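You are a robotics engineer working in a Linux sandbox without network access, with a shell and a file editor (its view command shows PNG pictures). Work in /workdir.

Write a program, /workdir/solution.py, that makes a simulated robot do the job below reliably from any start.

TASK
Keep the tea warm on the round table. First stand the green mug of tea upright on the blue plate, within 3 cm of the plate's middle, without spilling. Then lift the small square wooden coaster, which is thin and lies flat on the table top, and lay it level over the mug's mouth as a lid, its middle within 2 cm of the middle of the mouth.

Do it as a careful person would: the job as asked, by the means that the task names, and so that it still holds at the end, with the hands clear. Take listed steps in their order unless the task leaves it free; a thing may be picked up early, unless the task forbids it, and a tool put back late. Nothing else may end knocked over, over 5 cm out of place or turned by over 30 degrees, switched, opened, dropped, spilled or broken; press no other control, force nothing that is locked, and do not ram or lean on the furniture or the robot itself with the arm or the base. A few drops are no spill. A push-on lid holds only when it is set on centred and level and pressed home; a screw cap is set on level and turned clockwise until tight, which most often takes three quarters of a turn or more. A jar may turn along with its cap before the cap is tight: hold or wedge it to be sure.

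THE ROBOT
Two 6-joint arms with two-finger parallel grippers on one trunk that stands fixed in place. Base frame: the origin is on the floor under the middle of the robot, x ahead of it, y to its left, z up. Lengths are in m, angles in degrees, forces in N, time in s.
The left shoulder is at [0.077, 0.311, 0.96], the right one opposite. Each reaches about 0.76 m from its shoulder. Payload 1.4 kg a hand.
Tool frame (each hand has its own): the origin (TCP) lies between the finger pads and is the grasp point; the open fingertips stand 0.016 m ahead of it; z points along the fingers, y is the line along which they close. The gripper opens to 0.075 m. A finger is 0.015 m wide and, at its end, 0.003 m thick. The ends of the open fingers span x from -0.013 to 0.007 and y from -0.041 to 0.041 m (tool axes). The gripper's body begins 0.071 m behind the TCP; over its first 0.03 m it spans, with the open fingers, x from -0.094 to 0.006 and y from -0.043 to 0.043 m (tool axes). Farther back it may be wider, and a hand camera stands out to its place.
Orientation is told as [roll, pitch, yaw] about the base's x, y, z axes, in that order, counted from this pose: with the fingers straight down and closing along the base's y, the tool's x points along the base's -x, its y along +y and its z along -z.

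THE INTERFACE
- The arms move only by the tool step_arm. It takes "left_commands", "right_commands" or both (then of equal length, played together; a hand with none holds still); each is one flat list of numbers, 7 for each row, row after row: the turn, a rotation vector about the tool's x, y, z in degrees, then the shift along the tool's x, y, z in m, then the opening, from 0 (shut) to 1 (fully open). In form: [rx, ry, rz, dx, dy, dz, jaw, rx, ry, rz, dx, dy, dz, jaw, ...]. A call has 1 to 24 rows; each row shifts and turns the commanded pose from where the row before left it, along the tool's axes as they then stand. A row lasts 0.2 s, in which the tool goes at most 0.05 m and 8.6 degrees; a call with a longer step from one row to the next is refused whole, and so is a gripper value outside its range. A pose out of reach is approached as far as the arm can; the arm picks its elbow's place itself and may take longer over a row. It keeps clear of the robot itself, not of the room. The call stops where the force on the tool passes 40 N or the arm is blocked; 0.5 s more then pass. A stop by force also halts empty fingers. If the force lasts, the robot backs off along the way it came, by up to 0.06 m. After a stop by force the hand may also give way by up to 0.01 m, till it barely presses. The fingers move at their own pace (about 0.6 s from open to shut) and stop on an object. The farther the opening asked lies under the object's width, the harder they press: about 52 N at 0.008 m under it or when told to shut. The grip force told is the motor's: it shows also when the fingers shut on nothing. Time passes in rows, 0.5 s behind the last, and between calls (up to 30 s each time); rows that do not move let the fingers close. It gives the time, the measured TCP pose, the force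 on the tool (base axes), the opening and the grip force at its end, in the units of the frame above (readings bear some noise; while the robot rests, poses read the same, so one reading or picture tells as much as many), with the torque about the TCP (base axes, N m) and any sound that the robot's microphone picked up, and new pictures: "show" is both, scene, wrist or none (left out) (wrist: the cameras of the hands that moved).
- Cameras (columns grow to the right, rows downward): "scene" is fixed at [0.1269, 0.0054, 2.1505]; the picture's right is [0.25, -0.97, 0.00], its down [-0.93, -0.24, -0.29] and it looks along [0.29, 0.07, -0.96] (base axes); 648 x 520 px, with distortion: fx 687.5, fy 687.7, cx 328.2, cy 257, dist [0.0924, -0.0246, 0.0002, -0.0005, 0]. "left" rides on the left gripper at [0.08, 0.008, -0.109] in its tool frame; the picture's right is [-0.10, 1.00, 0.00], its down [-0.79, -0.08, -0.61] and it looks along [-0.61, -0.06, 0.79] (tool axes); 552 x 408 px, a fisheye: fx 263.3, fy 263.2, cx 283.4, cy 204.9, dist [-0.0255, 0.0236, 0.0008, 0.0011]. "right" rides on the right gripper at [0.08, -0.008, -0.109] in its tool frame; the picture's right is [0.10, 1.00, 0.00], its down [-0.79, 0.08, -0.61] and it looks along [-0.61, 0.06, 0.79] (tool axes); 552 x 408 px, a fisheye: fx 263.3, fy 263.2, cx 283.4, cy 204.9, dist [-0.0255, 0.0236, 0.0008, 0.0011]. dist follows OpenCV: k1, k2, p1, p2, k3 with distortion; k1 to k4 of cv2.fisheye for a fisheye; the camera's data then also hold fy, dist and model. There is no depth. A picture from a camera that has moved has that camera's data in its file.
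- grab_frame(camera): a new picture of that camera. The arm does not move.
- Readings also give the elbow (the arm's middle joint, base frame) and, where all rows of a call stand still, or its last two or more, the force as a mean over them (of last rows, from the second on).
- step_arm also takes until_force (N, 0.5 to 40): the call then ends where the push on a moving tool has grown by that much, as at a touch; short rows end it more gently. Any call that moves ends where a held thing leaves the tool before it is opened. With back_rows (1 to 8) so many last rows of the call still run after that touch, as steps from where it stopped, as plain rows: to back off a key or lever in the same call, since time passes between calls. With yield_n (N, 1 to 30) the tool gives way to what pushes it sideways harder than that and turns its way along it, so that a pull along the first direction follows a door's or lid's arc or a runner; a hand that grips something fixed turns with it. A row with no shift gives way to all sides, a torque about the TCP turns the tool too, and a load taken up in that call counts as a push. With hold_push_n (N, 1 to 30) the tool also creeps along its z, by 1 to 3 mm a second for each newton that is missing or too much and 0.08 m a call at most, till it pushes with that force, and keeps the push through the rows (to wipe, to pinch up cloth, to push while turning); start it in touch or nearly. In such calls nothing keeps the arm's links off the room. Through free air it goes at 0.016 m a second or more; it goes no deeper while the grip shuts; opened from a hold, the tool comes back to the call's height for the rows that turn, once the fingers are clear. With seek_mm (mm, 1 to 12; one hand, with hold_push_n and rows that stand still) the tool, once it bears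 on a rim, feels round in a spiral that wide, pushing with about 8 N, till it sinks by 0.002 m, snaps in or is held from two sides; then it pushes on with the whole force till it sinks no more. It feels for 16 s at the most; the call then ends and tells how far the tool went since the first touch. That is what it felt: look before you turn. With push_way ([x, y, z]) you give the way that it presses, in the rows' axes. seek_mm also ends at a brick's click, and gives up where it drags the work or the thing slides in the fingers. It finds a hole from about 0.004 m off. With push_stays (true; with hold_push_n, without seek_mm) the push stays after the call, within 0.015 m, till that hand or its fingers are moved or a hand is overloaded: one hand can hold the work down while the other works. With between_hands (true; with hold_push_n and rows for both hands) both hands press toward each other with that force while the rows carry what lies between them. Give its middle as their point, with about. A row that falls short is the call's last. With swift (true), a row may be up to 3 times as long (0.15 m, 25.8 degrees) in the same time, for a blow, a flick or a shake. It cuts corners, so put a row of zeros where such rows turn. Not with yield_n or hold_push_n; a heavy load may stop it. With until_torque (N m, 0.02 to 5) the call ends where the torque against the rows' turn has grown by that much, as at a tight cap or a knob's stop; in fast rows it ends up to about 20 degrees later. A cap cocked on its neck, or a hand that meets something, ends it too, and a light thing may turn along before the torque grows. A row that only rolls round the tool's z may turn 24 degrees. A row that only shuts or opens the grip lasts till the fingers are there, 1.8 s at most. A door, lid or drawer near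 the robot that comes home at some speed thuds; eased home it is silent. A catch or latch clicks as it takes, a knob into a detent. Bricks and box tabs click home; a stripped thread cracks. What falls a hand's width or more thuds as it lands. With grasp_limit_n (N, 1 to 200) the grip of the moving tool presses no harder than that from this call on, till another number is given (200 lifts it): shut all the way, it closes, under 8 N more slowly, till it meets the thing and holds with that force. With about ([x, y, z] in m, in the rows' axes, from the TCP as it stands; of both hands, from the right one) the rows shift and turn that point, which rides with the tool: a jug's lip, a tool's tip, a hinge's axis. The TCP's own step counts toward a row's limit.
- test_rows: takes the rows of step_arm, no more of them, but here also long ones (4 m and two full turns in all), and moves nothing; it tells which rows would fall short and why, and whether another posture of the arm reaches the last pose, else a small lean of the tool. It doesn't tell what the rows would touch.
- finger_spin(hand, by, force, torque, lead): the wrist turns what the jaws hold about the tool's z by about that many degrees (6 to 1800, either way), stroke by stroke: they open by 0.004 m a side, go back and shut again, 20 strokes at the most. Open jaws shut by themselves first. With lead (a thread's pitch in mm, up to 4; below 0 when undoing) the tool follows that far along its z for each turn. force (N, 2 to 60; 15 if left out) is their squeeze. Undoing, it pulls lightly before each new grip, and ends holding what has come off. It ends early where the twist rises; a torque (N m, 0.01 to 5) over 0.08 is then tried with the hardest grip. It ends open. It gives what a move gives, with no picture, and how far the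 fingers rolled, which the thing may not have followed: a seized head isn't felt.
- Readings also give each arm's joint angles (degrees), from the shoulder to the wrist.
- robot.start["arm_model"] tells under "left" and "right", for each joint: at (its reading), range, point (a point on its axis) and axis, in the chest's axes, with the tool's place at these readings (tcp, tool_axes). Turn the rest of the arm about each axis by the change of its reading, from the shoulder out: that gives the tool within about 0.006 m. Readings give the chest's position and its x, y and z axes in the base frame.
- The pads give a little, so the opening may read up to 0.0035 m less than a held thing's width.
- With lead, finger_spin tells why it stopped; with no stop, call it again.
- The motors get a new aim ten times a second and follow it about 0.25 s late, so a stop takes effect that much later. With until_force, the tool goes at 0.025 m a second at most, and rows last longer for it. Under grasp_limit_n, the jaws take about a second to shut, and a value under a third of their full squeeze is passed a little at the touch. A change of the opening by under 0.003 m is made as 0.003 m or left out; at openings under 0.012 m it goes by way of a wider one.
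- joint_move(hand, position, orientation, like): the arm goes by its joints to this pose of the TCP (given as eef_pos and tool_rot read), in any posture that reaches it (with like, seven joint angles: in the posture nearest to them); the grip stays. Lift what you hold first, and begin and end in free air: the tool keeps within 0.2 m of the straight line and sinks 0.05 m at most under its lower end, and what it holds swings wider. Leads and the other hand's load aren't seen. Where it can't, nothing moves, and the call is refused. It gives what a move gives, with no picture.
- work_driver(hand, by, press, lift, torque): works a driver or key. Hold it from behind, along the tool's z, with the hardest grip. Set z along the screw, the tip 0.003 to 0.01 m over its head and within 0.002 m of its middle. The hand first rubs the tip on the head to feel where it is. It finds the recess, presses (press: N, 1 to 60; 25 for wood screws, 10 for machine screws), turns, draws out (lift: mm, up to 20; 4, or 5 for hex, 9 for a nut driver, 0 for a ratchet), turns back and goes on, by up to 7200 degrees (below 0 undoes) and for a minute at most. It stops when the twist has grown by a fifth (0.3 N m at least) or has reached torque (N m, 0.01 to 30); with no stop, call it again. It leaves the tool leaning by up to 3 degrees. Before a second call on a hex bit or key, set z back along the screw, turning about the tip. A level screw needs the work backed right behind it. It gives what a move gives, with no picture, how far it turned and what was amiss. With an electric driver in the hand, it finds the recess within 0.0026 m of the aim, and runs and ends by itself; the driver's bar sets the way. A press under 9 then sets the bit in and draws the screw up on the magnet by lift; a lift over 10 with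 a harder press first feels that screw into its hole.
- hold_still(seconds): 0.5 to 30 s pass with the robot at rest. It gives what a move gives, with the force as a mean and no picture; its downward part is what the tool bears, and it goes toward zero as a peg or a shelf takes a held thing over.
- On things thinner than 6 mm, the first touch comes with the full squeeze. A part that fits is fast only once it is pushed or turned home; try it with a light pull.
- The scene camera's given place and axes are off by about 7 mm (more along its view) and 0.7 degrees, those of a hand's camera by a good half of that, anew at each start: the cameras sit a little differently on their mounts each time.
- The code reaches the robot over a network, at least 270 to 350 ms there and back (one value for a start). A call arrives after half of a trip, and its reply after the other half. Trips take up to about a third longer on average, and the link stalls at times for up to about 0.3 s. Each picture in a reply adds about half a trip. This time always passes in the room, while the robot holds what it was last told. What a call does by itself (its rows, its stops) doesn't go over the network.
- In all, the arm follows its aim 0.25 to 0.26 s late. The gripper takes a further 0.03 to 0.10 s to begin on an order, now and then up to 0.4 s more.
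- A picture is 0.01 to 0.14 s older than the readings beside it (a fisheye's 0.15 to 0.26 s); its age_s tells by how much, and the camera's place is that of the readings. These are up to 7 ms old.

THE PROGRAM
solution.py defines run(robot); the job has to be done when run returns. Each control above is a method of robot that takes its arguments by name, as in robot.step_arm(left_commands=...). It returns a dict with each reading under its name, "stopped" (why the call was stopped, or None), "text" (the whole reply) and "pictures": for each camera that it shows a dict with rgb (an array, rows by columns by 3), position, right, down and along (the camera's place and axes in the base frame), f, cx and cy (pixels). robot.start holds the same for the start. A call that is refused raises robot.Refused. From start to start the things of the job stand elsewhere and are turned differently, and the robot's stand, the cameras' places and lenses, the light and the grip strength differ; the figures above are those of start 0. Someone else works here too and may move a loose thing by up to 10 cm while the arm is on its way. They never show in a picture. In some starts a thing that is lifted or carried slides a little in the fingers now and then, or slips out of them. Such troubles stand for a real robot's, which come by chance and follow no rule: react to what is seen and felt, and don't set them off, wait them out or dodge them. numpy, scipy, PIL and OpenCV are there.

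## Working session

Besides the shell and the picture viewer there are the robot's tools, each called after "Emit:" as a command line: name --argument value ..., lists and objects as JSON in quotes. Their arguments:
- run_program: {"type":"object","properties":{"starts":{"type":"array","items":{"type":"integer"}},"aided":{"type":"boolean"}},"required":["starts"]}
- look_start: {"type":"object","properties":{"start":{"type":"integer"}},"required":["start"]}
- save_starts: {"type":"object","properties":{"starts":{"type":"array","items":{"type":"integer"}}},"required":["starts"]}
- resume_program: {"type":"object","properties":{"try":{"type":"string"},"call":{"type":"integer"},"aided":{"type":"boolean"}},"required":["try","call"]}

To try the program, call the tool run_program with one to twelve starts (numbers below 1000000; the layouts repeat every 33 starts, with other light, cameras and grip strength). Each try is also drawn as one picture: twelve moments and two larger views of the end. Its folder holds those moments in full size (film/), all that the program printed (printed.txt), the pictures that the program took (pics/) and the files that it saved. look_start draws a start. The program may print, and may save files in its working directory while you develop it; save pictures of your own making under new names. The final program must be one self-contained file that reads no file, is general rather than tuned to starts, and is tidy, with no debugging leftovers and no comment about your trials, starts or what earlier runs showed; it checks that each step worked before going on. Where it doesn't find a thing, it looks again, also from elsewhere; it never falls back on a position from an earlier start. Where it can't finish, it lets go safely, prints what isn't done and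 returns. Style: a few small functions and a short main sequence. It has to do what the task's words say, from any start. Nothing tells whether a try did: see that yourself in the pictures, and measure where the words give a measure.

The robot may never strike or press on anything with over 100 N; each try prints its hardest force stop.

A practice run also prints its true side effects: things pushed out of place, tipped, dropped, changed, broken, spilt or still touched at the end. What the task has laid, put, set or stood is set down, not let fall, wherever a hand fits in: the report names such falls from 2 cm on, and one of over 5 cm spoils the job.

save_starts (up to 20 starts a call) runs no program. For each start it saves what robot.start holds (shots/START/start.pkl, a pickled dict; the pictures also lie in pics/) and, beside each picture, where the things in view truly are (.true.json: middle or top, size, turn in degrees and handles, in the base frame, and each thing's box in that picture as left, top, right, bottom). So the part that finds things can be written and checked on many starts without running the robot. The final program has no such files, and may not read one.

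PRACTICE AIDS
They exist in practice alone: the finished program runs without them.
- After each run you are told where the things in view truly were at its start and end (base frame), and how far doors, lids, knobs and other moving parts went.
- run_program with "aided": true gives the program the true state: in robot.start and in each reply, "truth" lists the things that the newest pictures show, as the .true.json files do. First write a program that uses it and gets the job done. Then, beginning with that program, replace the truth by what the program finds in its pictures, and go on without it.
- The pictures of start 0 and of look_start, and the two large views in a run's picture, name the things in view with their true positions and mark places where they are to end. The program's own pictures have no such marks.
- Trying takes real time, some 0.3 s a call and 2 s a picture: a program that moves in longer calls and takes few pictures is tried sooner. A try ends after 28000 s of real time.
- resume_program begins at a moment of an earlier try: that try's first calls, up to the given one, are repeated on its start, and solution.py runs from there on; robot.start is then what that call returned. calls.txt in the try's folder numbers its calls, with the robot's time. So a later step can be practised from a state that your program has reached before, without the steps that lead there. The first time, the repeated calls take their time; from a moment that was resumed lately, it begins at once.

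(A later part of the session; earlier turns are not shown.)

```bash
cd /workdir && ls && ls runs && cat build.sh && cat src/a_head.py src/b_vision.py
```

```text
__pycache__
build.sh
dev
old
pics
runs
shots
solution.py
src
start0
003_start2
004_start2
005_start2
006_start2
007_start2
008_start2
#!/bin/bash
cd /workdir; cat src/[a-z]_*.py > solution.py; [ "$1" = final ] || cat dev/hooks.py >> solution.py; python3 -m py_compile solution.py && wc -l solution.py
"""Stand the mug of tea on the plate, then lay the coaster on it as a lid.

Both things are wider than the gripper opens. The mug is pinched by its wall, above the tea.
The coaster is slid part way over the table's edge and pinched by its faces.
The arms' readings are only rough, so every approach is steered by fitting the outlines of the
things to the pictures. Units are m, rad and N; a thing's origin is the middle of its underside.
"""
import cv2
import numpy as np
from scipy.spatial.transform import Rotation

X, Y, Z = np.eye(3)
DEG = np.pi / 180

TABLE_TOP, TABLE_RADIUS, TABLE_SLAB, INLAY_RADIUS = 0.78, 0.589, 0.03, 0.502
TRAY_RADIUS, TRAY_HEIGHT = 0.21, 0.16
PLATE_RADIUS, PLATE_RIM, PLATE_FLOOR = 0.0997, 0.0195, 0.006
MUG_RADIUS, MUG_FOOT, MOUTH_RADIUS, MUG_HEIGHT, MUG_WEIGHT = 0.04, 0.038, 0.036, 0.092, 3.6
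HANDLE = np.array([[0.054, 0, 0.072], [0.064, 0, 0.072], [0.07, 0, 0.062], [0.07, 0, 0.048], [0.066, 0, 0.036], [0.056, 0, 0.028]])
COASTER_HALF, COASTER_THICK = 0.0475, 0.0055


class Setback(Exception):
    """A step did not work out; the hands withdraw and the job goes on from a new look."""


# ---------------------------------------------------------------- geometry

class Pose:
    """A position p and a rotation matrix R, or a whole array of them."""

    def __init__(self, p, R=np.eye(3)):
        shape = np.broadcast_shapes(np.shape(p)[:-1], np.shape(R)[:-2])
        self.p, self.R = np.broadcast_to(p, (*shape, 3)), np.broadcast_to(R, (*shape, 3, 3))

    def __getitem__(self, index):
        return Pose(self.p[index], self.R[index])

    def __add__(self, shift):
        return Pose(self.p + shift, self.R)

    def __matmul__(self, inner):
        return Pose(self.place(inner.p), self.R @ inner.R)

    def place(self, points):
        return self.p + np.einsum('...ij,...j->...i', self.R, points)

    def each(self):
        """With a further axis, to be paired with each of a list of points or poses."""
        return Pose(self.p[..., None, :], self.R[..., None, :, :])

    def inverse(self):
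        return Pose(-np.einsum('...ji,...j->...i', self.R, self.p), np.swapaxes(self.R, -1, -2))


def vector(*parts):
    return np.stack(np.broadcast_arrays(*parts), -1)


def turn(axis, angle=1.0):
    rotvec = np.multiply.outer(angle, axis)
    return Rotation.from_rotvec(rotvec.reshape(-1, 3)).as_matrix().reshape(*rotvec.shape, 3)


def rotvec(R):
    return Rotation.from_matrix(np.array(R)).as_rotvec()


def attitude(heading, dip, roll=0.0):
    """Tool axes for fingers that point this way; with no roll the camera hangs under them."""
    return turn(Z, heading) @ turn(Y, dip + np.pi / 2) @ turn(Z, roll)


def level(angle):
    return vector(np.cos(angle), np.sin(angle), 0)


def bearing(offset):
    return np.arctan2(offset[..., 1], offset[..., 0])


def span(offset):
    return np.hypot(offset[..., 0], offset[..., 1])


def circle(radius, count):
    return radius * level(np.arange(count) * 2 * np.pi / count)


def ramp(value, zero, one):
    return np.clip((value - zero) / (one - zero), 0, 1)


def peak(scores):
    return np.unravel_index(np.argmax(scores), np.shape(scores))


# ---------------------------------------------------------------- seeing

class View:
    """A picture with its lens, its camera's pose, and how well each pixel's colour suits each thing."""

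    def __init__(self, picture):
        self.lens = picture
        u, _, v = np.linalg.svd(np.array([picture['right'], picture['down'], picture['along']], float).T)
        self.pose = Pose(np.array(picture['position'], float), u @ v)
        self.rgb = cv2.GaussianBlur(np.float32(picture['rgb']), (0, 0), 0.6)
        self.clear = cv2.erode(np.float32(self.rgb.sum(-1) > 12), np.ones((3, 3)), borderValue=0)
        r, g, b = self.rgb.transpose(2, 0, 1) / (self.rgb.sum(-1) + 30)
        yellow = self.rgb[..., 1] - self.rgb[..., 2]
        yellow = yellow / max(np.percentile(yellow, 93), 20)
        self.colour = {
            'table': ramp(r - b, 0.04, 0.16),
            'plate': ramp(b - np.maximum(r, g), 0.04, 0.14),
            'mug': ramp(g - np.maximum(r, b), -0.02, 0.05) * ramp(g - b, 0.03, 0.09),
            'coaster': ramp(r - g, 0.02, 0.06) * ramp(g - b, 0, 0.04) * ramp(yellow + 3 * (g - b), 1.45, 0.85),
            'fingers': ramp(r - b, 0.16, 0.06) * ramp(self.rgb.max(-1), 150, 110)}

    def pixels(self, points):
        lens, d = self.lens, self.lens['dist']
        x, y, z = np.moveaxis((points - self.pose.p) @ self.pose.R, -1, 0)
        if lens['model'] == 'fisheye':
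            r = np.hypot(x, y) + 1e-12
            angle = np.arctan2(r, z)
            scale = angle * np.polyval([*d[3::-1], 1], angle ** 2) / r
            x, y = x * scale, y * scale
        else:
            x, y = x / z, y / z
            r2 = np.minimum(x * x + y * y, 1.5)
            scale = np.polyval([d[4], d[1], d[0], 1], r2)
            x, y = (x * scale + 2 * d[2] * x * y + d[3] * (r2 + 2 * x * x),
                    y * scale + 2 * d[3] * x * y + d[2] * (r2 + 2 * y * y))
        return vector(lens['f'] * x + lens['cx'], lens['fy'] * y + lens['cy'])

    def cover(self, corners):
        """The part of the picture that a convex body covers, with a border."""
        between = np.linspace(corners, corners[:, None], 5)
        hull = cv2.convexHull(np.int32(self.pixels(between.reshape(-1, 3))))
        return cv2.polylines(cv2.fillConvexPoly(np.zeros_like(self.clear), hull, 1), [hull], True, 1, 5)


def sample(image, pixels):
    return cv2.remap(image, np.float32(pixels), None, cv2.INTER_LINEAR)


def hoop(radius, height, count):
    """Points round a circle and the steps from one to the next, anticlockwise."""
    points = circle(radius, count)
    return points + Z * height, np.cross(Z, points) * 2 * np.pi / count


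def silhouette(foot, head, eye, cuts=1):
    """Outline of the convex body between two level polygons, as seen from eye."""
    side = np.roll(foot, -1, 0) - foot
    facing = np.einsum('ij,ij->i', np.cross(side, head - foot), eye - foot) > 0
    points, steps = [], []
    for corners, face_seen in ((head, eye[2] > head[0, 2]), (foot, eye[2] < foot[0, 2])):
        step = (np.roll(corners, -1, 0) - corners) / cuts
        sense = np.where(facing != (corners is head), 1, -1)[:, None]
        for k in range(cuts):
            points.append((corners + step * (k + 0.5))[facing != face_seen])
            steps.append((step * sense)[facing != face_seen])
    for i in np.flatnonzero(facing != np.roll(facing, 1)):
        count = int(np.linalg.norm(head[i] - foot[i]) / 0.005) + 1
        step = (head[i] - foot[i]) / count
        points.append(foot[i] + step * (np.arange(count)[:, None] + 0.5))
        steps.append(np.tile(-step if facing[i] else step, (count, 1)))
    return np.vstack(points), np.vstack(steps)


def body(name):
    """The polygons at the foot and at the head of a thing."""
    if name == 'table':
        return circle(TABLE_RADIUS, 480) - Z * TABLE_SLAB, circle(TABLE_RADIUS, 480) - Z * 0.001
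    if name == 'mug':
        return circle(MUG_FOOT, 64) + Z * 0.002, circle(MUG_RADIUS, 64) + Z * (MUG_HEIGHT - 0.001)
    square = COASTER_HALF * np.array([[1, 1, 0], [-1, 1, 0], [-1, -1, 0], [1, -1, 0]])
    return square, square + Z * COASTER_THICK


def outlines(name, eye):
    """The lines of a thing that show from eye, in its own frame: (kind, points, steps)."""
    if name == 'table':
        inlay, steps = hoop(INLAY_RADIUS, 0, 480)
        plain = span(inlay - eye) < 5 * eye[2]
        edge, along = silhouette(*body(name), eye)
        rays = np.linspace(eye, edge, 20)
        free = ((span(rays) > TRAY_RADIUS) | (rays[..., 2] > TRAY_HEIGHT)).all(0)
        return [('edge', edge[free], along[free])] + [('stripe', inlay[plain], steps[plain])] * int(plain.any())
    if name == 'plate':
        return [('edge', *hoop(PLATE_RADIUS, PLATE_RIM, 100))] * int(eye[2] > PLATE_RIM + 0.015)
    if name == 'mug':
        mouth, steps = hoop(MOUTH_RADIUS, MUG_HEIGHT, 48)
        return ([('edge', mouth, -steps)] * int(eye[2] > MUG_HEIGHT + 0.02)
                + [('edge', *silhouette(*body(name), eye))] * int(eye[2] < 0.5))
    if name == 'coaster':
        return [('edge', *silhouette(*body(name), eye, 20))]
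    return [('edge', *finger_outline(sign)) for sign in (1, -1)]


def nearest_edges(view, name, kind, pixels, normals, reach):
    """For each outline point: how far along its normal the picture has that line, and how surely."""
    offsets = np.arange(-reach - 3, reach + 3.1, 0.5)
    track = pixels[:, None] + normals[:, None] * offsets[:, None]
    rgb, own, clear, mug = (sample(image, track) for image in (view.rgb, view.colour[name], view.clear, view.colour['mug']))
    clear *= (mug < 0.5) | (name == 'mug')

    def at(values, k):
        return values[:, 6 + k:len(offsets) - 6 + k]

    if kind == 'stripe':
        pale = rgb[..., 1] + rgb[..., 2]
        score = 1.5 * (at(pale, 0) - np.maximum(at(pale, -6), at(pale, 6))) * at(own, -6) * at(own, 6)
    else:
        score = np.linalg.norm(at(rgb, -2) - at(rgb, 2), axis=-1) * (at(own, -4) - at(own, 4))
    seen = at(clear, -5) * at(clear, 5) > 0.9
    score = np.maximum(score, 0) * seen
    offsets = offsets[6:-6]
    best = np.argmax(score * np.exp(-0.5 * (offsets / reach) ** 2), axis=1)
    inner = np.clip(best, 1, len(offsets) - 2)
    a, b, c = (score[np.arange(len(best)), inner + k] for k in (-1, 0, 1))
    found = offsets[inner] + 0.25 * np.clip((c - a) / np.maximum(2 * b - a - c, 1e-6), -2, 2)
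    return found, ramp(b, 6, 20) * (best == inner), seen[:, len(offsets) // 2]


def match(view, name, pose, reach):
    """Outline points of a thing, their pull on the picture (px per m), misses (px), weights and shares."""
    rows = [np.zeros((0, 9))]
    for kind, points, steps in outlines(name, pose.inverse().place(view.pose.p)):
        points, steps = pose.place(points), steps @ pose.R.T
        pixels = view.pixels(points)
        along = (view.pixels(points + steps * 0.01) - pixels) * 100
        length = np.linalg.norm(along, axis=1) + 1e-9
        normals = along[:, ::-1] * [-1, 1] / length[:, None]
        pull = ((view.pixels(points + 1e-5 * np.eye(3)[:, None]) - pixels) * normals).sum(-1).T / 1e-5
        miss, sure, seen = nearest_edges(view, name, kind, pixels, normals, reach)
        share = np.minimum(length / 4, 1) * (np.linalg.norm(points - view.pose.p, axis=1) > 0.04)
        rows.append(np.column_stack([points, pull, miss, sure * share, seen * share]))
    rows = np.vstack(rows)
    return rows[:, :3], rows[:, 3:6], rows[:, 6], rows[:, 7], rows[:, 8]


def nudged(pose, change, pivot):
    return Pose(pivot + change[:3], turn(change[3:])) @ (pose + -pivot)


def doubt(across=0.0, up=0.0, tilt=0.0, twist=0.0):
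    """How far a pose may be off, in m and degrees."""
    return np.array([across, across, up, tilt * DEG, tilt * DEG, twist * DEG])


def fit(view, poses, doubts, reaches, pivot=None):
    """Move things and camera (which turns about pivot) until the outlines lie on the picture's edges.

    doubts names the things to be used, and 'camera' if it may move; reaches are in pixels, one a round.
    Returns the new poses and, for each thing, how many outline points agree and what share that is.
    """
    names = [name for name in doubts if name != 'camera']
    poses, given = {name: poses[name] for name in names}, view.pose
    spread = np.concatenate([doubts.get(name, doubt()) for name in ['camera'] + names])
    pivot = view.pose.p if pivot is None else pivot
    moved = np.zeros(len(spread))
    for reach in reaches:
        matches = [match(view, name, poses[name], reach) for name in names]
        blocks = []
        for i, (name, (points, pull, *_)) in enumerate(zip(names, matches), 1):
            block = np.zeros((len(points), len(spread)))
            block[:, :6] = -np.hstack([pull, np.cross(points - pivot, pull)])
            block[:, 6 * i:6 * i + 6] = np.hstack([pull, np.cross(points - poses[name].p, pull)])
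            blocks.append(block * spread)
        slope = np.vstack(blocks)
        miss, weight = (np.concatenate([m[k] for m in matches]) for k in (2, 3))
        step, blur = np.zeros(len(spread)), max(reach / 4, 1)
        for scale in np.geomspace(reach, blur, 6):
            trust = weight / (1 + ((miss - slope @ step) / scale) ** 2) ** 2 / (2 * blur) ** 2
            step = np.linalg.solve((slope.T * trust) @ slope + np.eye(len(spread)), slope.T @ (trust * miss) - moved)
        moved += step
        change = (step * spread).reshape(-1, 6)
        view.pose, pivot = nudged(view.pose, change[0], pivot), pivot + change[0, :3]
        poses = {name: nudged(poses[name], c, poses[name].p) for name, c in zip(names, change[1:])}
    poses['camera'], view.pose = view.pose, given
    agree = [m[3][abs(m[2] - block @ step) < 1.5].sum() for m, block in zip(matches, blocks)]
    return poses, {name: (a, a / max(m[4].sum(), 1)) for name, a, m in zip(names, agree, matches)}


def search(view, name, height, allowed):
    """The pose, standing at this height, where the picture looks most like the thing."""
    cell = 0.0025
    places = vector(*np.mgrid[0.15:1.4:cell, -0.75:0.75:cell], height)
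    size, lift, band = {'table': (TABLE_RADIUS, 0, 0.02),
                        'plate': (PLATE_RADIUS, PLATE_RIM, 0.015),
                        'mug': (MOUTH_RADIUS, MUG_HEIGHT, -0.006),
                        'coaster': (COASTER_HALF, COASTER_THICK, 0.012)}[name]
    image = sample(view.colour[name] - 0.5, view.pixels(places + Z * lift))
    half = int((size + 0.04) / cell)
    grid = vector(*np.mgrid[-half:half + 1, -half:half + 1], 0) * cell
    spins, scores = turn(Z, np.arange(0, 90, 6 if name == 'coaster' else 90) * DEG), []
    for spin in spins:
        outside = ((abs(grid @ spin).max(-1) if name == 'coaster' else span(grid)) - size) / band
        inner, outer = (outside > -1) & (outside <= 0), (outside > 0) & (outside < 1)
        scores.append(cv2.filter2D(image, -1, inner / inner.sum() - outer / outer.sum(), borderType=cv2.BORDER_CONSTANT))
    spin, *place = peak(np.where(allowed(places), scores, -1))
    return Pose(places[tuple(place)], spins[spin])


def with_handle(view, mug):
    """The mug's pose with its x axis toward the handle; what lies in front of the wall tells nothing."""
    poses = Pose(mug.p, turn(Z, np.arange(0, 360, 3) * DEG))
    pixels = view.pixels(poses.each().place(HANDLE))
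    unseen = sample(view.cover(mug.place(np.vstack(body('mug')))), pixels)
    green = ((sample(view.colour['mug'], pixels) - 0.3) * (1 - unseen)).sum(1)
    return poses[np.argmax(np.roll(green, 1) + green + np.roll(green, -1))]
```

```bash
cd /workdir && cat src/c_hand.py src/d_scene.py
```

```text
# ---------------------------------------------------------------- the arms

LINKS = (((0, 0, 0), Z), ((0.02, 0, 0), Y), ((0, 0, 0.264), Y), ((0.245, 0, 0.06), Y), ((0, 0, 0.074), -X), ((0, 0, 0), Z))
WRIST_TO_TCP = np.array([0.044, 0, 0.1663])
LOW, HIGH = np.array([[-140, -88, -88, 2, -88, -118], [140, 118, 85, 178, 88, 118]]) * DEG
STIFFNESS, FRICTION = np.array([80, 80, 80, 10, 10, 10]), np.array([0.15, 0.6, 0.65, 0.4, 0.25, 0.2]) * DEG
FULL_OPENING, GRIP_OPENING = 0.075, 0.04
FINGER_END, FINGER_WIDTH = np.array([0.007, 0, 0.017]), 0.017


def finger(sign, opening):
    """Corners of a finger in tool axes: four at its tip, then four at its root."""
    return np.array([[x, sign * (opening / 2 + y), z]
                     for z, back, thick in ((0.017, -0.01, 0.003), (-0.062, -0.078, 0.028))
                     for x in (0.007, back) for y in (0, thick)])


def hull(opening):
    """Balls that stand for the hand: middles in tool axes, radii, and the gap that each should keep."""
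    fingers = np.array([finger(sign, opening) for sign in (1, -1)])
    rows = [[*corner, 0, 0.007 + 0.013 * part]
            for part in (0, 0.25, 0.6, 1) for corner in (fingers[:, 1:4:2] * (1 - part) + fingers[:, 5::2] * part).reshape(-1, 3)]
    rows += [[x, y, -0.086, 0.015, 0.02] for x in (-0.08, -0.008) for y in (-0.03, 0.03)]
    rows += [[-0.044, 0, z, 0.04, 0.02] for z in (-0.12, -0.17)] + [[0.08, 0, -0.115, 0.025, 0.02]]
    rows = np.array(rows)
    return rows[:, :3], rows[:, 3], rows[:, 4]


class Hand:
    """One arm. Its goals are true poses; error is how these differ from what the motors read."""

    def __init__(self, robot, side):
        self.robot, self.side, self.reply = robot, side, robot.start
        self.outward = 1 if side == 'left' else -1
        self.base = np.array(robot.start['chest position']) + [0.06, 0.3 * self.outward, 0]
        self.mount = self.reading.inverse() @ View(robot.start['pictures'][side]).pose
        self.error = Pose(np.zeros(3))
        self.aim, self.trim = self.joints(self.reading)[0], np.zeros(6)
        self.goal, self.opening, self.load = self.reading, FULL_OPENING, 0.0
        self.held = self.grip = self.taken_from = self.way_out = None

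    @property
    def reading(self):
        turned = Rotation.from_euler('xyz', self.reply[self.side + '_tool_rot'], degrees=True).as_matrix()
        return Pose(np.array(self.reply[self.side + '_eef_pos']), turned @ np.diag([-1, 1, -1]))

    @property
    def pose(self):
        reading = self.reading
        return Pose(reading.p + self.error.p, self.error.R @ reading.R)

    @property
    def gap(self):
        return self.reply[self.side + '_opening']

    def forward(self, q):
        pose = Pose(self.base)
        for (offset, axis), angle in zip(LINKS, np.moveaxis(q, -1, 0)):
            pose = pose @ Pose(offset, turn(axis, angle))
        return pose @ Pose(WRIST_TO_TCP)

    def joints(self, pose):
        """The joint angles for a pose as it is read, and how much farther the arm could stretch."""
        wrist = pose.place(-WRIST_TO_TCP) - self.base
        azimuth = bearing(wrist)
        axes = turn(Z, -azimuth) @ pose.R
        dip, yaw = np.arctan2(-axes[..., 2, 2], axes[..., 0, 2]), np.arcsin(np.clip(axes[..., 1, 2], -1, 1))
        roll = np.arctan2(axes[..., 1, 0], axes[..., 1, 1])
        out, up = span(wrist) - 0.02 - 0.074 * np.cos(dip), wrist[..., 2] + 0.074 * np.sin(dip)
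        upper, fore, kink = 0.264, np.hypot(0.245, 0.06), np.arctan2(0.06, 0.245)
        chord, slope = np.hypot(out, up), np.arctan2(up, out)
        first, second = (np.arccos(np.clip((a * a + chord ** 2 - b * b) / (2 * a * chord), -1, 1))
                         for a, b in ((upper, fore), (fore, upper)))
        shoulder, forearm = np.pi / 2 - slope - first, second - slope + kink
        return vector(azimuth, shoulder, forearm - shoulder, np.pi / 2 + dip - forearm, yaw, roll), upper + fore - chord

    def ease(self, poses):
        """How far these poses are from the arm's limits: 1 is ample, 0 is at a limit."""
        q, slack = self.joints(poses + -self.error.p * [1, 1, 0])
        return np.minimum(np.minimum(q - LOW, HIGH - q).min(-1) / (10 * DEG), slack / 0.025)

    def wanted(self, goal):
        return self.joints(Pose(goal.p - self.error.p, self.error.R.T @ goal.R))[0]

    def bracing(self, q):
        """What the soft joints have to be aimed beyond q to bear the load, or to press if it is below 0."""
        point = self.grip.p if self.held else FINGER_END
        heights = self.forward(q + 1e-4 * np.vstack([np.zeros(6), np.eye(6)])).place(point)[:, 2]
        return self.load * (heights[1:] - heights[0]) / 1e-4 / STIFFNESS

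    def play(self, aims=(), pace=0.03, rest=0, show='none'):
        """Go through these joint angles, at most pace far in a row, then stand still for some rows."""
        rows = []
        for aim in np.clip(np.reshape(aims, (-1, 6)), LOW + 2 * DEG, HIGH - 2 * DEG):
            count = 1
            while True:
                path = self.forward(np.linspace(self.aim, aim, count + 1))
                steps = path[:-1].inverse() @ path[1:]
                turns = rotvec(steps.R) / DEG
                excess = max(np.linalg.norm(steps.p, axis=1).max() / pace, np.linalg.norm(turns, axis=1).max() / (200 * pace))
                if excess <= 1:
                    break
                count = int(count * excess) + 1
            rows += np.hstack([turns, steps.p]).tolist()
            self.aim = aim
        rows = [row + [self.opening / FULL_OPENING] for row in rows + [[0.0] * 6] * rest]
        for first in range(0, len(rows), 24):
            self.reply = self.robot.step_arm(**{self.side + '_commands': sum(rows[first:first + 24], [])}, show=show)
            halt = self.reply['stopped'] or 'out of reach' in self.reply['text'] and 'a pose is out of reach'
            if halt:
                self.aim, self.goal, self.trim = self.joints(self.reading)[0], self.pose, np.zeros(6)
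            if self.held and self.gap < 0.001:
                lost, self.held, self.load = self.held, None, 0.0
                raise Setback(f'the {lost} has left the fingers')
            if halt:
                raise Setback(halt)

    def drive(self, goals, pace):
        """Go through poses, aiming the soft joints beyond them by what friction and load will take."""
        wanted = self.wanted(goals)
        sense = np.clip(np.diff(wanted, axis=0, prepend=self.joints(self.reading)[0][None]) / (0.3 * DEG), -1, 1)
        self.goal = goals[-1]
        self.play(wanted + sense * FRICTION + self.trim + [self.bracing(q) for q in wanted], pace)
        return wanted[-1] - self.joints(self.reading)[0]

    def move(self, goal, pace=0.03, free=True):
        """Go straight to a pose. In free air, what the joints fall short by is made up in the next move."""
        step = self.goal.inverse() @ goal
        parts = np.linspace(0, 1, int(np.linalg.norm(step.p) / 0.03) + 2)[1:]
        short = self.drive(self.goal @ Pose(np.outer(parts, step.p), turn(rotvec(step.R), parts)), pace)
        self.trim = np.clip(self.trim + 0.6 * short * free, -3 * DEG, 3 * DEG)

    def bear(self, load):
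        """Take up or give off a load where the hand is."""
        self.load = load
        self.move(self.goal, 0.01, free=False)

    def relax(self):
        """Take the strain out of the joints, so that the hand doesn't spring away when it comes free."""
        self.load, self.trim, self.goal = 0.0, np.zeros(6), self.pose
        self.play([self.joints(self.reading)[0]], 0.01)

    def open(self, opening):
        self.opening = opening
        self.play(rest=4)

    def view(self):
        """A picture from the hand at rest, placed where the hand is thought to be, the gripper left out."""
        self.play(rest=2, show='wrist')
        view = View(self.reply['pictures'][self.side])
        view.pose = self.pose @ self.mount
        housing = np.array([[x, y, z] for x in (-0.094, 0.008) for y in (-0.046, 0.046) for z in (-0.13, -0.062)])
        for corners in (housing, finger(1, self.gap), finger(-1, self.gap)):
            view.clear *= 1 - view.cover(self.pose.place(corners))
        return view

    def seen_at(self, camera):
        true, reading = camera @ self.mount.inverse(), self.reading
        self.error = Pose(true.p - reading.p, true.R @ reading.R.T)


# ---------------------------------------------------------------- the things on the table

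NEAR, FAR = (14, 9, 6, 4, 3, 3), (40, 28, 18, 12, 8, 5, 3, 3)


def shows(support):
    points, share = support
    return points > 8 and share > 0.4


class Scene:
    """Where the things stand. The fixed camera sets the frame; the hands are placed in it by their cameras."""

    def __init__(self, robot):
        self.robot, self.hands = robot, [Hand(robot, side) for side in ('left', 'right')]
        self.things, self.camera, self.lidded = {}, None, False

    def __getitem__(self, name):
        return self.things[name]

    @property
    def carrier(self):
        return next((hand for hand in self.hands if hand.held), None)

    def inset(self, points):
        """How far inside the table's edge."""
        return TABLE_RADIUS - span(points - self['table'].p)

    def view(self):
        view = View(self.robot.grab_frame(camera='scene')['pictures']['scene'])
        view.pose = self.camera or view.pose
        return view

    def find_table(self, view):
        guess = search(view, 'table', TABLE_TOP, lambda places: places[..., 0] > TABLE_RADIUS + 0.15)
        poses, support = fit(view, {'table': guess}, {'camera': doubt(up=0.01), 'table': doubt(0.02)}, (12, 8, 5, 3))
        if not shows(support['table']):
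            raise Setback("the table isn't found")
        self.things['table'] = poses['table']
        self.camera = view.pose = poses['camera']

    def find(self, view, name):
        """Look for a thing all over the table; True if it is found."""
        def allowed(places):
            return (self.inset(places) > 0) & (self.inset(places) < TABLE_RADIUS - TRAY_RADIUS)

        guess = search(view, name, TABLE_TOP, allowed)
        if name == 'mug' and span(guess.p - self['plate'].p) < PLATE_RADIUS:
            guess += Z * PLATE_FLOOR
        poses, support = fit(view, {name: guess}, {name: doubt(0.01, twist=5 * (name == 'coaster'))}, (6, 4, 3, 3))
        if shows(support[name]):
            self.things[name] = with_handle(view, poses[name]) if name == 'mug' else poses[name]
        return shows(support[name])

    def follow(self, view, name):
        """Fit a thing near where it was, at the same height; True if it is still there."""
        poses, support = fit(view, self.things, {name: doubt(0.01, twist=8 * (name == 'coaster'))}, NEAR)
        if shows(support[name]):
            self.things[name] = poses[name]
        return shows(support[name])

    def survey(self):
        """Find all that is not in a hand: with the fixed camera, or else with the hands' cameras."""
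        view, carrier = self.view(), self.carrier
        if 'table' not in self.things:
            self.find_table(view)
        self.lidded = self.lidded and self.follow(view, 'coaster')
        for name in ('plate',) if self.lidded else ('plate', 'mug', 'coaster'):
            if carrier and name == carrier.held or self.find(view, name):
                continue
            if not carrier and not any(self.find(self.look(hand, 'table'), name) for hand in self.hands):
                raise Setback(f"the {name} isn't found")

    def look(self, hand, anchor, loose=None):
        """Find where the hand truly is, counted from the anchor thing; the loose thing is placed anew."""
        view = hand.view()
        if hand.held == 'coaster':
            view.clear *= 1 - view.cover((hand.pose @ hand.grip).place(np.vstack(body('coaster'))))
        doubts = {name: doubt(0.003, twist=2 * (name == 'coaster')) for name in self.things if name != hand.held}
        doubts[anchor] = doubt()
        if loose:
            doubts[loose] = doubt(0.015, twist=8)
        fits = [fit(view, self.things, {**doubts, 'camera': doubt(0.005, 0.005, 1, 1) * wide}, reaches, hand.pose.p)
                for wide, reaches in ((1, NEAR), (3, FAR))]
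        poses, support = max(fits, key=lambda result: sum(np.sqrt(points) for points, _ in result[1].values()))
        for name in ('table', anchor, loose or anchor):
            if not (support[name][0] > 15 if name == 'table' else shows(support[name])):
                raise Setback(f"the {hand.side} hand doesn't see the {name} where it was")
        hand.seen_at(poses['camera'])
        view.pose = poses['camera']
        if loose:
            self.things[loose] = poses[loose]
        if hand.held:
            self.check_grip(hand, view)
        return view

    def check_grip(self, hand, view):
        """See how the held thing sits in the fingers now. The hand's own camera has the coaster edge-on."""
        name = hand.held
        self.things[name] = hand.pose @ hand.grip
        if name == 'coaster':
            self.follow(self.view(), name)
        else:
            fits = [fit(view, self.things, {name: doubt(0.005, 0.005, 4)}, reaches) for reaches in (NEAR, FAR)]
            poses, support = max(fits, key=lambda result: result[1][name])
            if shows(support[name]):
                self.things[name] = poses[name]
        hand.grip = hand.pose.inverse() @ self[name]

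    def room(self, points, ignore=()):
        """How far these points are from the nearest obstacle, each taken as an upright cylinder."""
        posts = [('table', (0, 0, 0), TABLE_RADIUS), ('table', (0, 0, TRAY_HEIGHT), TRAY_RADIUS),
                 ('plate', (0, 0, PLATE_RIM), PLATE_RADIUS), ('mug', (0, 0, MUG_HEIGHT + COASTER_THICK * self.lidded), MUG_RADIUS)]
        tops = [(self[name].place(np.array(top)), radius) for name, top, radius in posts if name in self.things and name not in ignore]
        if 'mug' in self.things and 'handle' not in ignore:
            tops.append((self['mug'].place(vector(0.06, 0, 0.077)), 0.016))
        gaps = [np.maximum(span(points - top) - radius, points[..., 2] - top[2]) for top, radius in tops]
        return np.min([0.55 - abs(points[..., 1]), *gaps], axis=0)

    def comfort(self, hand, poses, opening=GRIP_OPENING, ignore=()):
        """How well these tool poses suit the arm's joints and the room about the hand: 1 is ample, 0 is none."""
        middles, radii, gaps = hull(opening)
        room = self.room(poses.each().place(middles), ignore)
        ease = hand.ease(poses)
        return np.minimum(ease, ((room - radii) / gaps).min(-1) + 0.05 * ease)
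```

```bash
cd /workdir && cat src/e_plan.py src/f_steps.py dev/hooks.py
```

```text
# ---------------------------------------------------------------- planning

HEADINGS = np.arange(-180, 180, 5) * DEG
PAD, PAD_FROM_MIDDLE = np.array([-0.0015, 0, 0.009]), 0.053


def wall_grip(dip, wall):
    """The mug in tool axes when its left (1) or right (-1) wall is pinched, well above the tea."""
    slant = FINGER_WIDTH * np.sin(dip)
    depth = np.minimum(0.027, (0.04 - slant) * np.tan(dip))
    end = vector((depth / np.tan(dip) - slant) / 2, wall * 0.035, MUG_HEIGHT - depth)
    return (Pose(end, attitude(0, dip)) @ Pose(-FINGER_END)).inverse()


def corner_grip(heading, roll):
    """The coaster in tool axes when level fingers pinch its corner; heading 0 runs along its diagonal."""
    pad = vector(1, 1, 0) * PAD_FROM_MIDDLE / np.sqrt(2) + Z * COASTER_THICK / 2
    return (Pose(pad, attitude(225 * DEG + heading, 0, roll)) @ Pose(-PAD)).inverse()


def over(place, grip):
    """Tool poses, one for each heading, that have the gripped thing upright at this place."""
    return Pose(place, turn(Z, HEADINGS)) @ grip.inverse().each()


def mug_comfort(scene, hand, place, grip, ignore=('mug', 'handle')):
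    poses = over(place, grip)
    return np.minimum(scene.comfort(hand, poses, ignore=ignore), hand.ease(poses + Z * 0.05))


def plate_middle(scene):
    return scene['plate'].p + Z * PLATE_FLOOR


def plan_mug(scene):
    """The hand and its pose to take the mug; if no hand reaches both mug and plate, one to bring it nearer."""
    dips = np.arange(25, 50, 3)[:, None] * DEG
    grips = wall_grip(dips, np.array([1, -1]))
    poses = over(scene['mug'].p, grips)
    take = np.array([mug_comfort(scene, hand, scene['mug'].p, grips, ['mug']) for hand in scene.hands])
    put = np.array([mug_comfort(scene, hand, plate_middle(scene), grips).max(-1, keepdims=True) for hand in scene.hands])
    turned = np.array([abs(hand.joints(poses)[0][..., 4]) for hand in scene.hands])
    scores = np.minimum(take, put) if np.minimum(take, put).max() > 0.8 else take
    side, *choice = peak(np.minimum(scores, 1.5) + dips[..., None] - 0.5 * turned)
    if scores[(side, *choice)] < 0.2:
        raise Setback('the mug is out of reach')
    return scene.hands[side], poses[tuple(choice)]


def plan_mug_place(scene, hand):
    """Where the held mug goes: on the plate, or else on a free place from which the other hand can bring it."""
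    places = [plate_middle(scene)]
    if mug_comfort(scene, hand, places[0], hand.grip).max() < 0.2:
        other = scene.hands[hand is scene.hands[0]]
        ring = scene['plate'].p + circle(PLATE_RADIUS + 0.075, 24)
        free = (scene.inset(ring) > 0.065) & (span(ring - scene['table'].p) > TRAY_RADIUS + 0.09) & (span(ring - scene['coaster'].p) > 0.13)
        places = sorted(ring[free], key=lambda place: -min(mug_comfort(scene, h, place, hand.grip).max() for h in (hand, other)))
    if not places:
        raise Setback('there is no place for the mug')
    poses = over(places[0], hand.grip)
    scores = mug_comfort(scene, hand, places[0], hand.grip) - 0.6 * abs(hand.joints(poses)[0][:, 4])
    return Pose(places[0], turn(Z, HEADINGS[scores.argmax()]))


def lid_grip(grip):
    """The point of the held coaster that goes over the mug's axis: a little aside, to make room for the lower finger."""
    tip = grip.inverse().place(finger(1, 0)[[0, 2]])
    nearest = tip[span(tip).argmin()]
    aside = np.clip(MUG_RADIUS + 0.009 - span(nearest), 0, 0.009)
    return grip @ Pose(-aside * level(bearing(nearest)))


def lid_comfort(scene, hand, grip):
    poses = over(scene['mug'].p + Z * MUG_HEIGHT, lid_grip(grip))
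    return np.minimum(scene.comfort(hand, poses), hand.ease(poses + (Z * 0.04 - poses.R[..., 2] * 0.03)))


def pinch_ways(scene):
    """All ways to hold the coaster by a corner, with how well each could lay it on the mug."""
    grips = [corner_grip(heading, roll) for heading in np.arange(-75, 76, 7.5) * DEG for roll in (90 * DEG, -90 * DEG)]
    return [(hand, grip, lid_comfort(scene, hand, grip).max()) for hand in scene.hands for grip in grips]


def pinch_comfort(scene, hand, grip, coasters):
    """The tool poses for the four corners of each coaster pose, and how well they suit."""
    poses = coasters.each() @ Pose(np.zeros(3), turn(Z, np.arange(4) * 90 * DEG)) @ grip.inverse()
    back = poses + -0.045 * poses.R[..., 2]
    return poses, np.min([scene.comfort(hand, poses), hand.ease(back), hand.ease(back + Z * 0.08)], axis=0)


def plan_pinch(scene):
    """The hand and its pose to pinch the coaster as it lies, or None if it has to be slid first."""
    best = 0.5, None
    for hand, grip, lay in pinch_ways(scene):
        poses, comfort = pinch_comfort(scene, hand, grip, scene['coaster'])
        score = min(comfort.max(), lay + 0.5) + 0.1 * (comfort.max() + lay)
        if score > best[0]:
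            best = score, (hand, poses[comfort.argmax()])
    return best[1]


def plan_edge(scene):
    """The place on the table's edge to slide the coaster to."""
    coaster, plate = scene['coaster'], scene['plate'].p
    outward = level(np.arange(130, 231, 1.5) * DEG)
    corner = abs(outward @ coaster.R).sum(-1) / np.sqrt(2)
    places = scene['table'].p + outward * (TABLE_RADIUS - np.clip(PAD_FROM_MIDDLE * corner - 0.023, 0.015, 0.026))[:, None]
    scores = np.max([np.minimum(pinch_comfort(scene, hand, grip, Pose(places, coaster.R))[1].max(-1), lay + 0.5)
                     for hand, grip, lay in pinch_ways(scene)], axis=0)
    past = span(np.linspace(coaster.p, places, 12)[2:] - plate).min(0)
    scores = np.min([scores, (past - 0.135) / 0.02, (span(places - plate) - 0.16) / 0.015, np.full_like(past, 1.3)], axis=0)
    best = np.argmax(scores - 2 * span(places - coaster.p))
    if scores[best] < 0.3:
        raise Setback("no place on the table's edge suits the coaster")
    return places[best]


def plan_press(scene, edge):
    """The hand, and the ends of its way, to slide the coaster to the edge with a fingertip."""
    inward = (scene['table'].p - edge) / span(scene['table'].p - edge)
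    ends = np.array([scene['coaster'].p, edge]) + 0.008 * inward + Z * COASTER_THICK
    dips = np.arange(35, 71, 5)[:, None, None] * DEG
    rolls = np.arange(-90, 91, 45)[:, None] * DEG
    poses = Pose(ends[:, None, None, None], attitude(HEADINGS, dips, rolls)) @ Pose(-FINGER_END)
    scores = np.array([np.minimum(scene.comfort(hand, poses + Z * 0.01, 0), hand.ease(poses + Z * 0.07)).min(0) for hand in scene.hands])
    turned = np.array([abs(hand.joints(poses)[0][..., 4]).max(0) for hand in scene.hands])
    side, *choice = peak(np.minimum(scores, 1) - 0.3 * (abs(rolls) + abs(dips - 60 * DEG) + turned))
    if scores[(side, *choice)] < 0.2:
        raise Setback('the coaster is out of reach')
    return scene.hands[side], poses[(0, *choice)]


# ---------------------------------------------------------------- the steps

PRESS, CARRY_HEIGHT = 3.5, 0.04
LOOKOUTS = ((0.33, 0.43, 1.03, 20, 58), (0.30, 0.36, 1.12, 30, 75), (0.26, 0.45, 1.0, 35, 60))


def travel(scene, hand, goal):
    """Swing to a pose, as high over the things as they call for."""
    middles, radii, _ = hull(hand.opening)
    if hand.held:
        corners = hand.grip.place(body(hand.held)[0])
        middles, radii = np.vstack([middles, corners]), np.r_[radii, np.zeros(len(corners))]
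    ends = Pose(np.array([hand.pose.p, goal.p, goal.p]), np.array([hand.pose.R, goal.R, goal.R]))
    for height in np.arange(TABLE_TOP, TABLE_TOP + 0.26, 0.02):
        stops = ends + np.outer(np.maximum(height - ends.p[:, 2], 0) * [1, 1, 0], Z)
        path = hand.forward(np.linspace(*hand.wanted(stops[:2]), 30)) + hand.error.p
        if (scene.room(path.each().place(middles)) - radii).min() > 0.03:
            break
    hand.trim = np.zeros(6)
    hand.drive(stops, 0.04)


def steer(scene, hand, goal, anchor, tolerance, pace=0.02):
    """Bring the hand, or the thing it holds, to a pose, looking after each move."""
    for _ in range(5):
        hand.move(goal @ hand.grip.inverse() if hand.held else goal, pace)
        scene.look(hand, anchor)
        rest = goal.inverse() @ (scene[hand.held] if hand.held else hand.pose)
        miss = max(np.linalg.norm(rest.p), 0.1 * np.linalg.norm(rotvec(rest.R)))
        if miss < tolerance:
            return
    if miss > 2 * tolerance:
        raise Setback(f'the {hand.side} hand stays {miss * 1000:.0f} mm off its goal')


def pinch(scene, hand, name, grasp, thickest, weight):
    """Shut the fingers, make sure that the thing is between them, and take its weight."""
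    hand.open(0)
    if not 0.001 < hand.gap < thickest:
        raise Setback(f'the fingers have missed the {name}')
    hand.relax()
    hand.held, hand.grip, hand.taken_from = name, grasp.inverse() @ scene[name], scene[name]
    hand.bear(weight)


def set_down(scene, hand, goal, anchor):
    """Lower the held thing until it rests at its goal, and let go."""
    for height, tolerance in ((0.03, 0.007), (0.012, 0.004)):
        steer(scene, hand, goal + Z * height, anchor, tolerance)
    hand.move(hand.pose + Z * (goal.p[2] - scene[hand.held].p[2] - (0 if hand.load else 0.004)), 0.006, free=False)
    if hand.load:
        hand.bear(0.0)
    scene.look(hand, anchor)
    hand.way_out = Z * 0.06 if hand.held == 'mug' else -0.06 * hand.pose.R[:, 2]
    scene.things[hand.held], hand.held = goal, None
    let_go(hand)


def let_go(hand):
    way_out, hand.way_out = hand.way_out, None
    hand.relax()
    if hand.gap > 0.001:
        hand.open(GRIP_OPENING)
    hand.move(hand.goal + way_out, 0.015, free=False)


def take_mug(scene):
    hand, grasp = plan_mug(scene)
    hand.opening = GRIP_OPENING
    travel(scene, hand, grasp + (Z * 0.08 - 0.04 * grasp.R[:, 2]))
    scene.look(hand, 'mug')
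    hand.way_out = Z * 0.06
    steer(scene, hand, grasp + Z * 0.045, 'mug', 0.007)
    steer(scene, hand, grasp, 'mug', 0.004)
    pinch(scene, hand, 'mug', grasp, 0.02, MUG_WEIGHT)
    steer(scene, hand, hand.taken_from + Z * CARRY_HEIGHT, 'plate', 0.008, 0.01)
    return hand


def move_mug(scene):
    hand = scene.carrier or take_mug(scene)
    set_down(scene, hand, plan_mug_place(scene, hand), 'plate')


def slide_coaster(scene):
    """Press on the coaster with a fingertip and draw it, in ever shorter strokes, part way over the edge."""
    edge = plan_edge(scene)
    hand, touch = plan_press(scene, edge)
    hand.opening = 0
    travel(scene, hand, touch + Z * 0.08)
    scene.look(hand, 'coaster')
    hand.way_out = Z * 0.06
    steer(scene, hand, touch + Z * 0.025, 'coaster', 0.006)
    hand.move(touch, 0.01, free=False)
    hand.bear(-PRESS)
    for _ in range(12):
        tip = hand.pose.place(FINGER_END)
        rest = edge - scene['coaster'].p
        if span(rest) < 0.012 and abs(scene.inset(scene['coaster'].p) - scene.inset(edge)) < 0.003:
            break
        if span(tip - scene['coaster'].p) > 0.035:
            raise Setback("the coaster doesn't follow the finger")
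        hand.move(hand.goal + rest * min(0.8, 0.06 / span(rest)), 0.012, free=False)
        scene.things['coaster'] += (hand.pose.place(FINGER_END) - tip) * [1, 1, 0]
        scene.look(hand, 'table', loose='coaster')
    let_go(hand)


def take_coaster(scene):
    hand, grasp = plan_pinch(scene)
    back = -0.04 * grasp.R[:, 2]
    hand.opening = GRIP_OPENING
    travel(scene, hand, grasp + back + Z * 0.1)
    scene.look(hand, 'coaster')
    hand.way_out = back
    steer(scene, hand, grasp + back + Z * 0.05, 'coaster', 0.006)
    steer(scene, hand, grasp + back + Z * 0.002, 'coaster', 0.005)
    steer(scene, hand, grasp + Z * 0.002, 'coaster', 0.004, 0.01)
    pinch(scene, hand, 'coaster', grasp, 0.012, 0.0)
    hand.move(hand.goal + Z * 0.06, 0.015)
    scene.look(hand, 'table')
    return hand


def lay_lid(scene):
    hand = scene.carrier or take_coaster(scene)
    rest = over(scene['mug'].p + Z * MUG_HEIGHT, lid_grip(hand.grip))[lid_comfort(scene, hand, hand.grip).argmax()]
    travel(scene, hand, rest + Z * 0.05)
    scene.look(hand, 'mug')
    set_down(scene, hand, rest @ hand.grip, 'mug')
    scene.lidded = True


def withdraw(scene, lookout):
    """Clear the view: empty hands go off the table, a full one back over where it took its thing."""
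    x, y, z, heading, dip = lookout
    for hand in scene.hands:
        if hand.held:
            hand.move(hand.goal + Z * 0.02)
            hand.move(hand.taken_from @ hand.grip.inverse() + Z * max(CARRY_HEIGHT, hand.goal.p[2] - (hand.taken_from @ hand.grip.inverse()).p[2]))
            continue
        if hand.way_out is not None:
            let_go(hand)
        goal = Pose(vector(x, y * hand.outward, z), attitude(-heading * hand.outward * DEG, dip * DEG))
        if np.linalg.norm(goal.p - hand.goal.p) > 0.001:
            travel(scene, hand, goal)


def next_step(scene):
    if scene.carrier and scene.carrier.held == 'mug' or span(scene['mug'].p - scene['plate'].p) > 0.022:
        return move_mug
    if scene.lidded:
        return None
    return lay_lid if scene.carrier or plan_pinch(scene) else slide_coaster


def run(robot):
    scene = Scene(robot)
    for _ in range(7):
        try:
            withdraw(scene, LOOKOUTS[0])
            scene.survey()
            step = next_step(scene)
            if step is None:
                print('Done: the mug stands on the plate with the coaster on it.')
                return
            step(scene)
        except (Setback, robot.Refused) as trouble:
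            print('Setback:', trouble)


# ================= development hooks
import pickle, time, traceback
np.set_printoptions(precision=1, suppress=True, linewidth=200)
LOG, COUNT, MOVES = [], {}, []


class Proxy:
    def __init__(s, robot):
        s.r, s.n, s.start, s.Refused, s.last = robot, 0, robot.start, robot.Refused, robot.start
        s.truth = {t['name']: t for t in robot.start.get('truth', [])}

    def __getattr__(s, name):
        def call(**kw):
            s.n += 1
            r = getattr(s.r, name)(**kw)
            if 'time' in r: s.last = r
            s.truth.update({t['name']: t for t in r.get('truth', [])})
            for cam, p in (r.get('pictures') or {}).items():
                p['file'] = '%03d_%s' % (s.n, cam); p['k'] = COUNT[cam] = COUNT.get(cam, 0) + 1
            return r
        return call


def P(p): return (np.array(p.p), np.array(p.R))
def mm(v): return np.round(np.array(v) * 1000).astype(int)


_fit = fit
def fit(view, poses, doubts, reaches, pivot=None):
    out, sup = _fit(view, poses, doubts, reaches, pivot)
    LOG.append(dict(lens={k: v for k, v in view.lens.items() if k != 'rgb'}, cam=P(view.pose), clear=np.packbits(view.clear > 0.5),
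                    poses={n: P(p) for n, p in poses.items()}, doubts=doubts, reaches=reaches, pivot=pivot,
                    out={n: P(p) for n, p in out.items()}, sup=sup, ctx=dict(CTX)))
    return out, sup


CTX = {}
_look = Scene.look
def look(s, hand, anchor, loose=None):
    n = len(LOG); before = hand.error
    CTX.update(side=hand.side, anchor=anchor, held=hand.held, gap=hand.gap, mount=P(hand.mount))
    try:
        return _look(s, hand, anchor, loose)
    finally:
        fs = LOG[n:]
        if fs:
            fs[0]['reading'] = P(hand.reading); fs[0]['truth'] = dict(s.robot.truth)
        miss = hand.pose.p - hand.goal.p
        print('   look', fs and fs[0]['lens']['file'], anchor, 'err', mm(hand.error.p), rotvec(hand.error.R) / DEG, 'chg', mm(hand.error.p - before.p), 'miss', mm(miss), rotvec(hand.pose.R @ hand.goal.R.T) / DEG,
              '|'.join(' '.join('%s%d/%.2f' % (k[0], *v) for k, v in f['sup'].items()) for f in fs),
              ('held %s tilt %s grip %s' % (mm(s[hand.held].p), s[hand.held].R[:2, 2] / DEG, mm(hand.grip.p)) if hand.held else ''),
              ('inset %.1f' % (1000 * s.inset(s[loose].p)) if loose else ''))
        CTX.clear()
Scene.look = look

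_play = Hand.play
def play(s, aims=(), pace=0.03, rest=0, show='none'):
    a0, m0 = s.aim, s.joints(s.reading)[0]
    try:
        _play(s, aims, pace, rest, show)
    finally:
        MOVES.append(dict(n=s.robot.n, side=s.side, a0=a0, m0=m0, a1=s.aim, m1=s.joints(s.reading)[0], load=s.load, brace=s.bracing(s.aim), pace=pace, aims=np.array(aims), held=s.held, who=traceback.extract_stack()[-3].name))
        if show == 'none':
            r = s.reply; st = [f.name for f in traceback.extract_stack()[:-1]]
            print('%3d t%.0f' % (s.robot.n, r['time']), s.side[0], '/'.join(st[st.index('_run') + 1 if '_run' in st else -3:][-3:]), mm(s.pose.p), 'miss', mm(s.pose.p - s.goal.p), 'F', r[s.side + '_wrist_force'], 'gap %.4f' % s.gap, 'trim', s.trim / DEG, r['stopped'] or '',
                  *[l for l in r['text'].split('\n') if ':' not in l or not l.startswith(('time', 'left', 'right', 'chest'))])
Hand.play = play

_survey = Scene.survey
def survey(s):
    n = len(LOG)
    try:
        _survey(s)
    finally:
        print('SURVEY', {k: (mm(v.p).tolist(), round(float(bearing(v.R[:, 0]) / DEG))) for k, v in s.things.items()}, 'inset', 'coaster' in s.things and mm(s.inset(s['coaster'].p)),
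              ' '.join('%s%d/%.2f' % (k[0], *v) for f in LOG[n:] for k, v in f['sup'].items()))
        if s.robot.truth: print('TRUTH', {k: (t.get('centre', t.get('top')), t.get('yaw'), t.get('tilt')) for k, t in s.robot.truth.items() if k in ('green mug', 'waffle plate', 'wooden coaster')})
Scene.survey = survey

_run = run
def run(robot):
    t0 = time.process_time()
    try:
        _run(Proxy(robot))
    finally:
        print('cpu %.0f s' % (time.process_time() - t0))
        pickle.dump(MOVES, open('moves.pkl', 'wb'))
        pickle.dump(LOG, open('log.pkl', 'wb'))
```

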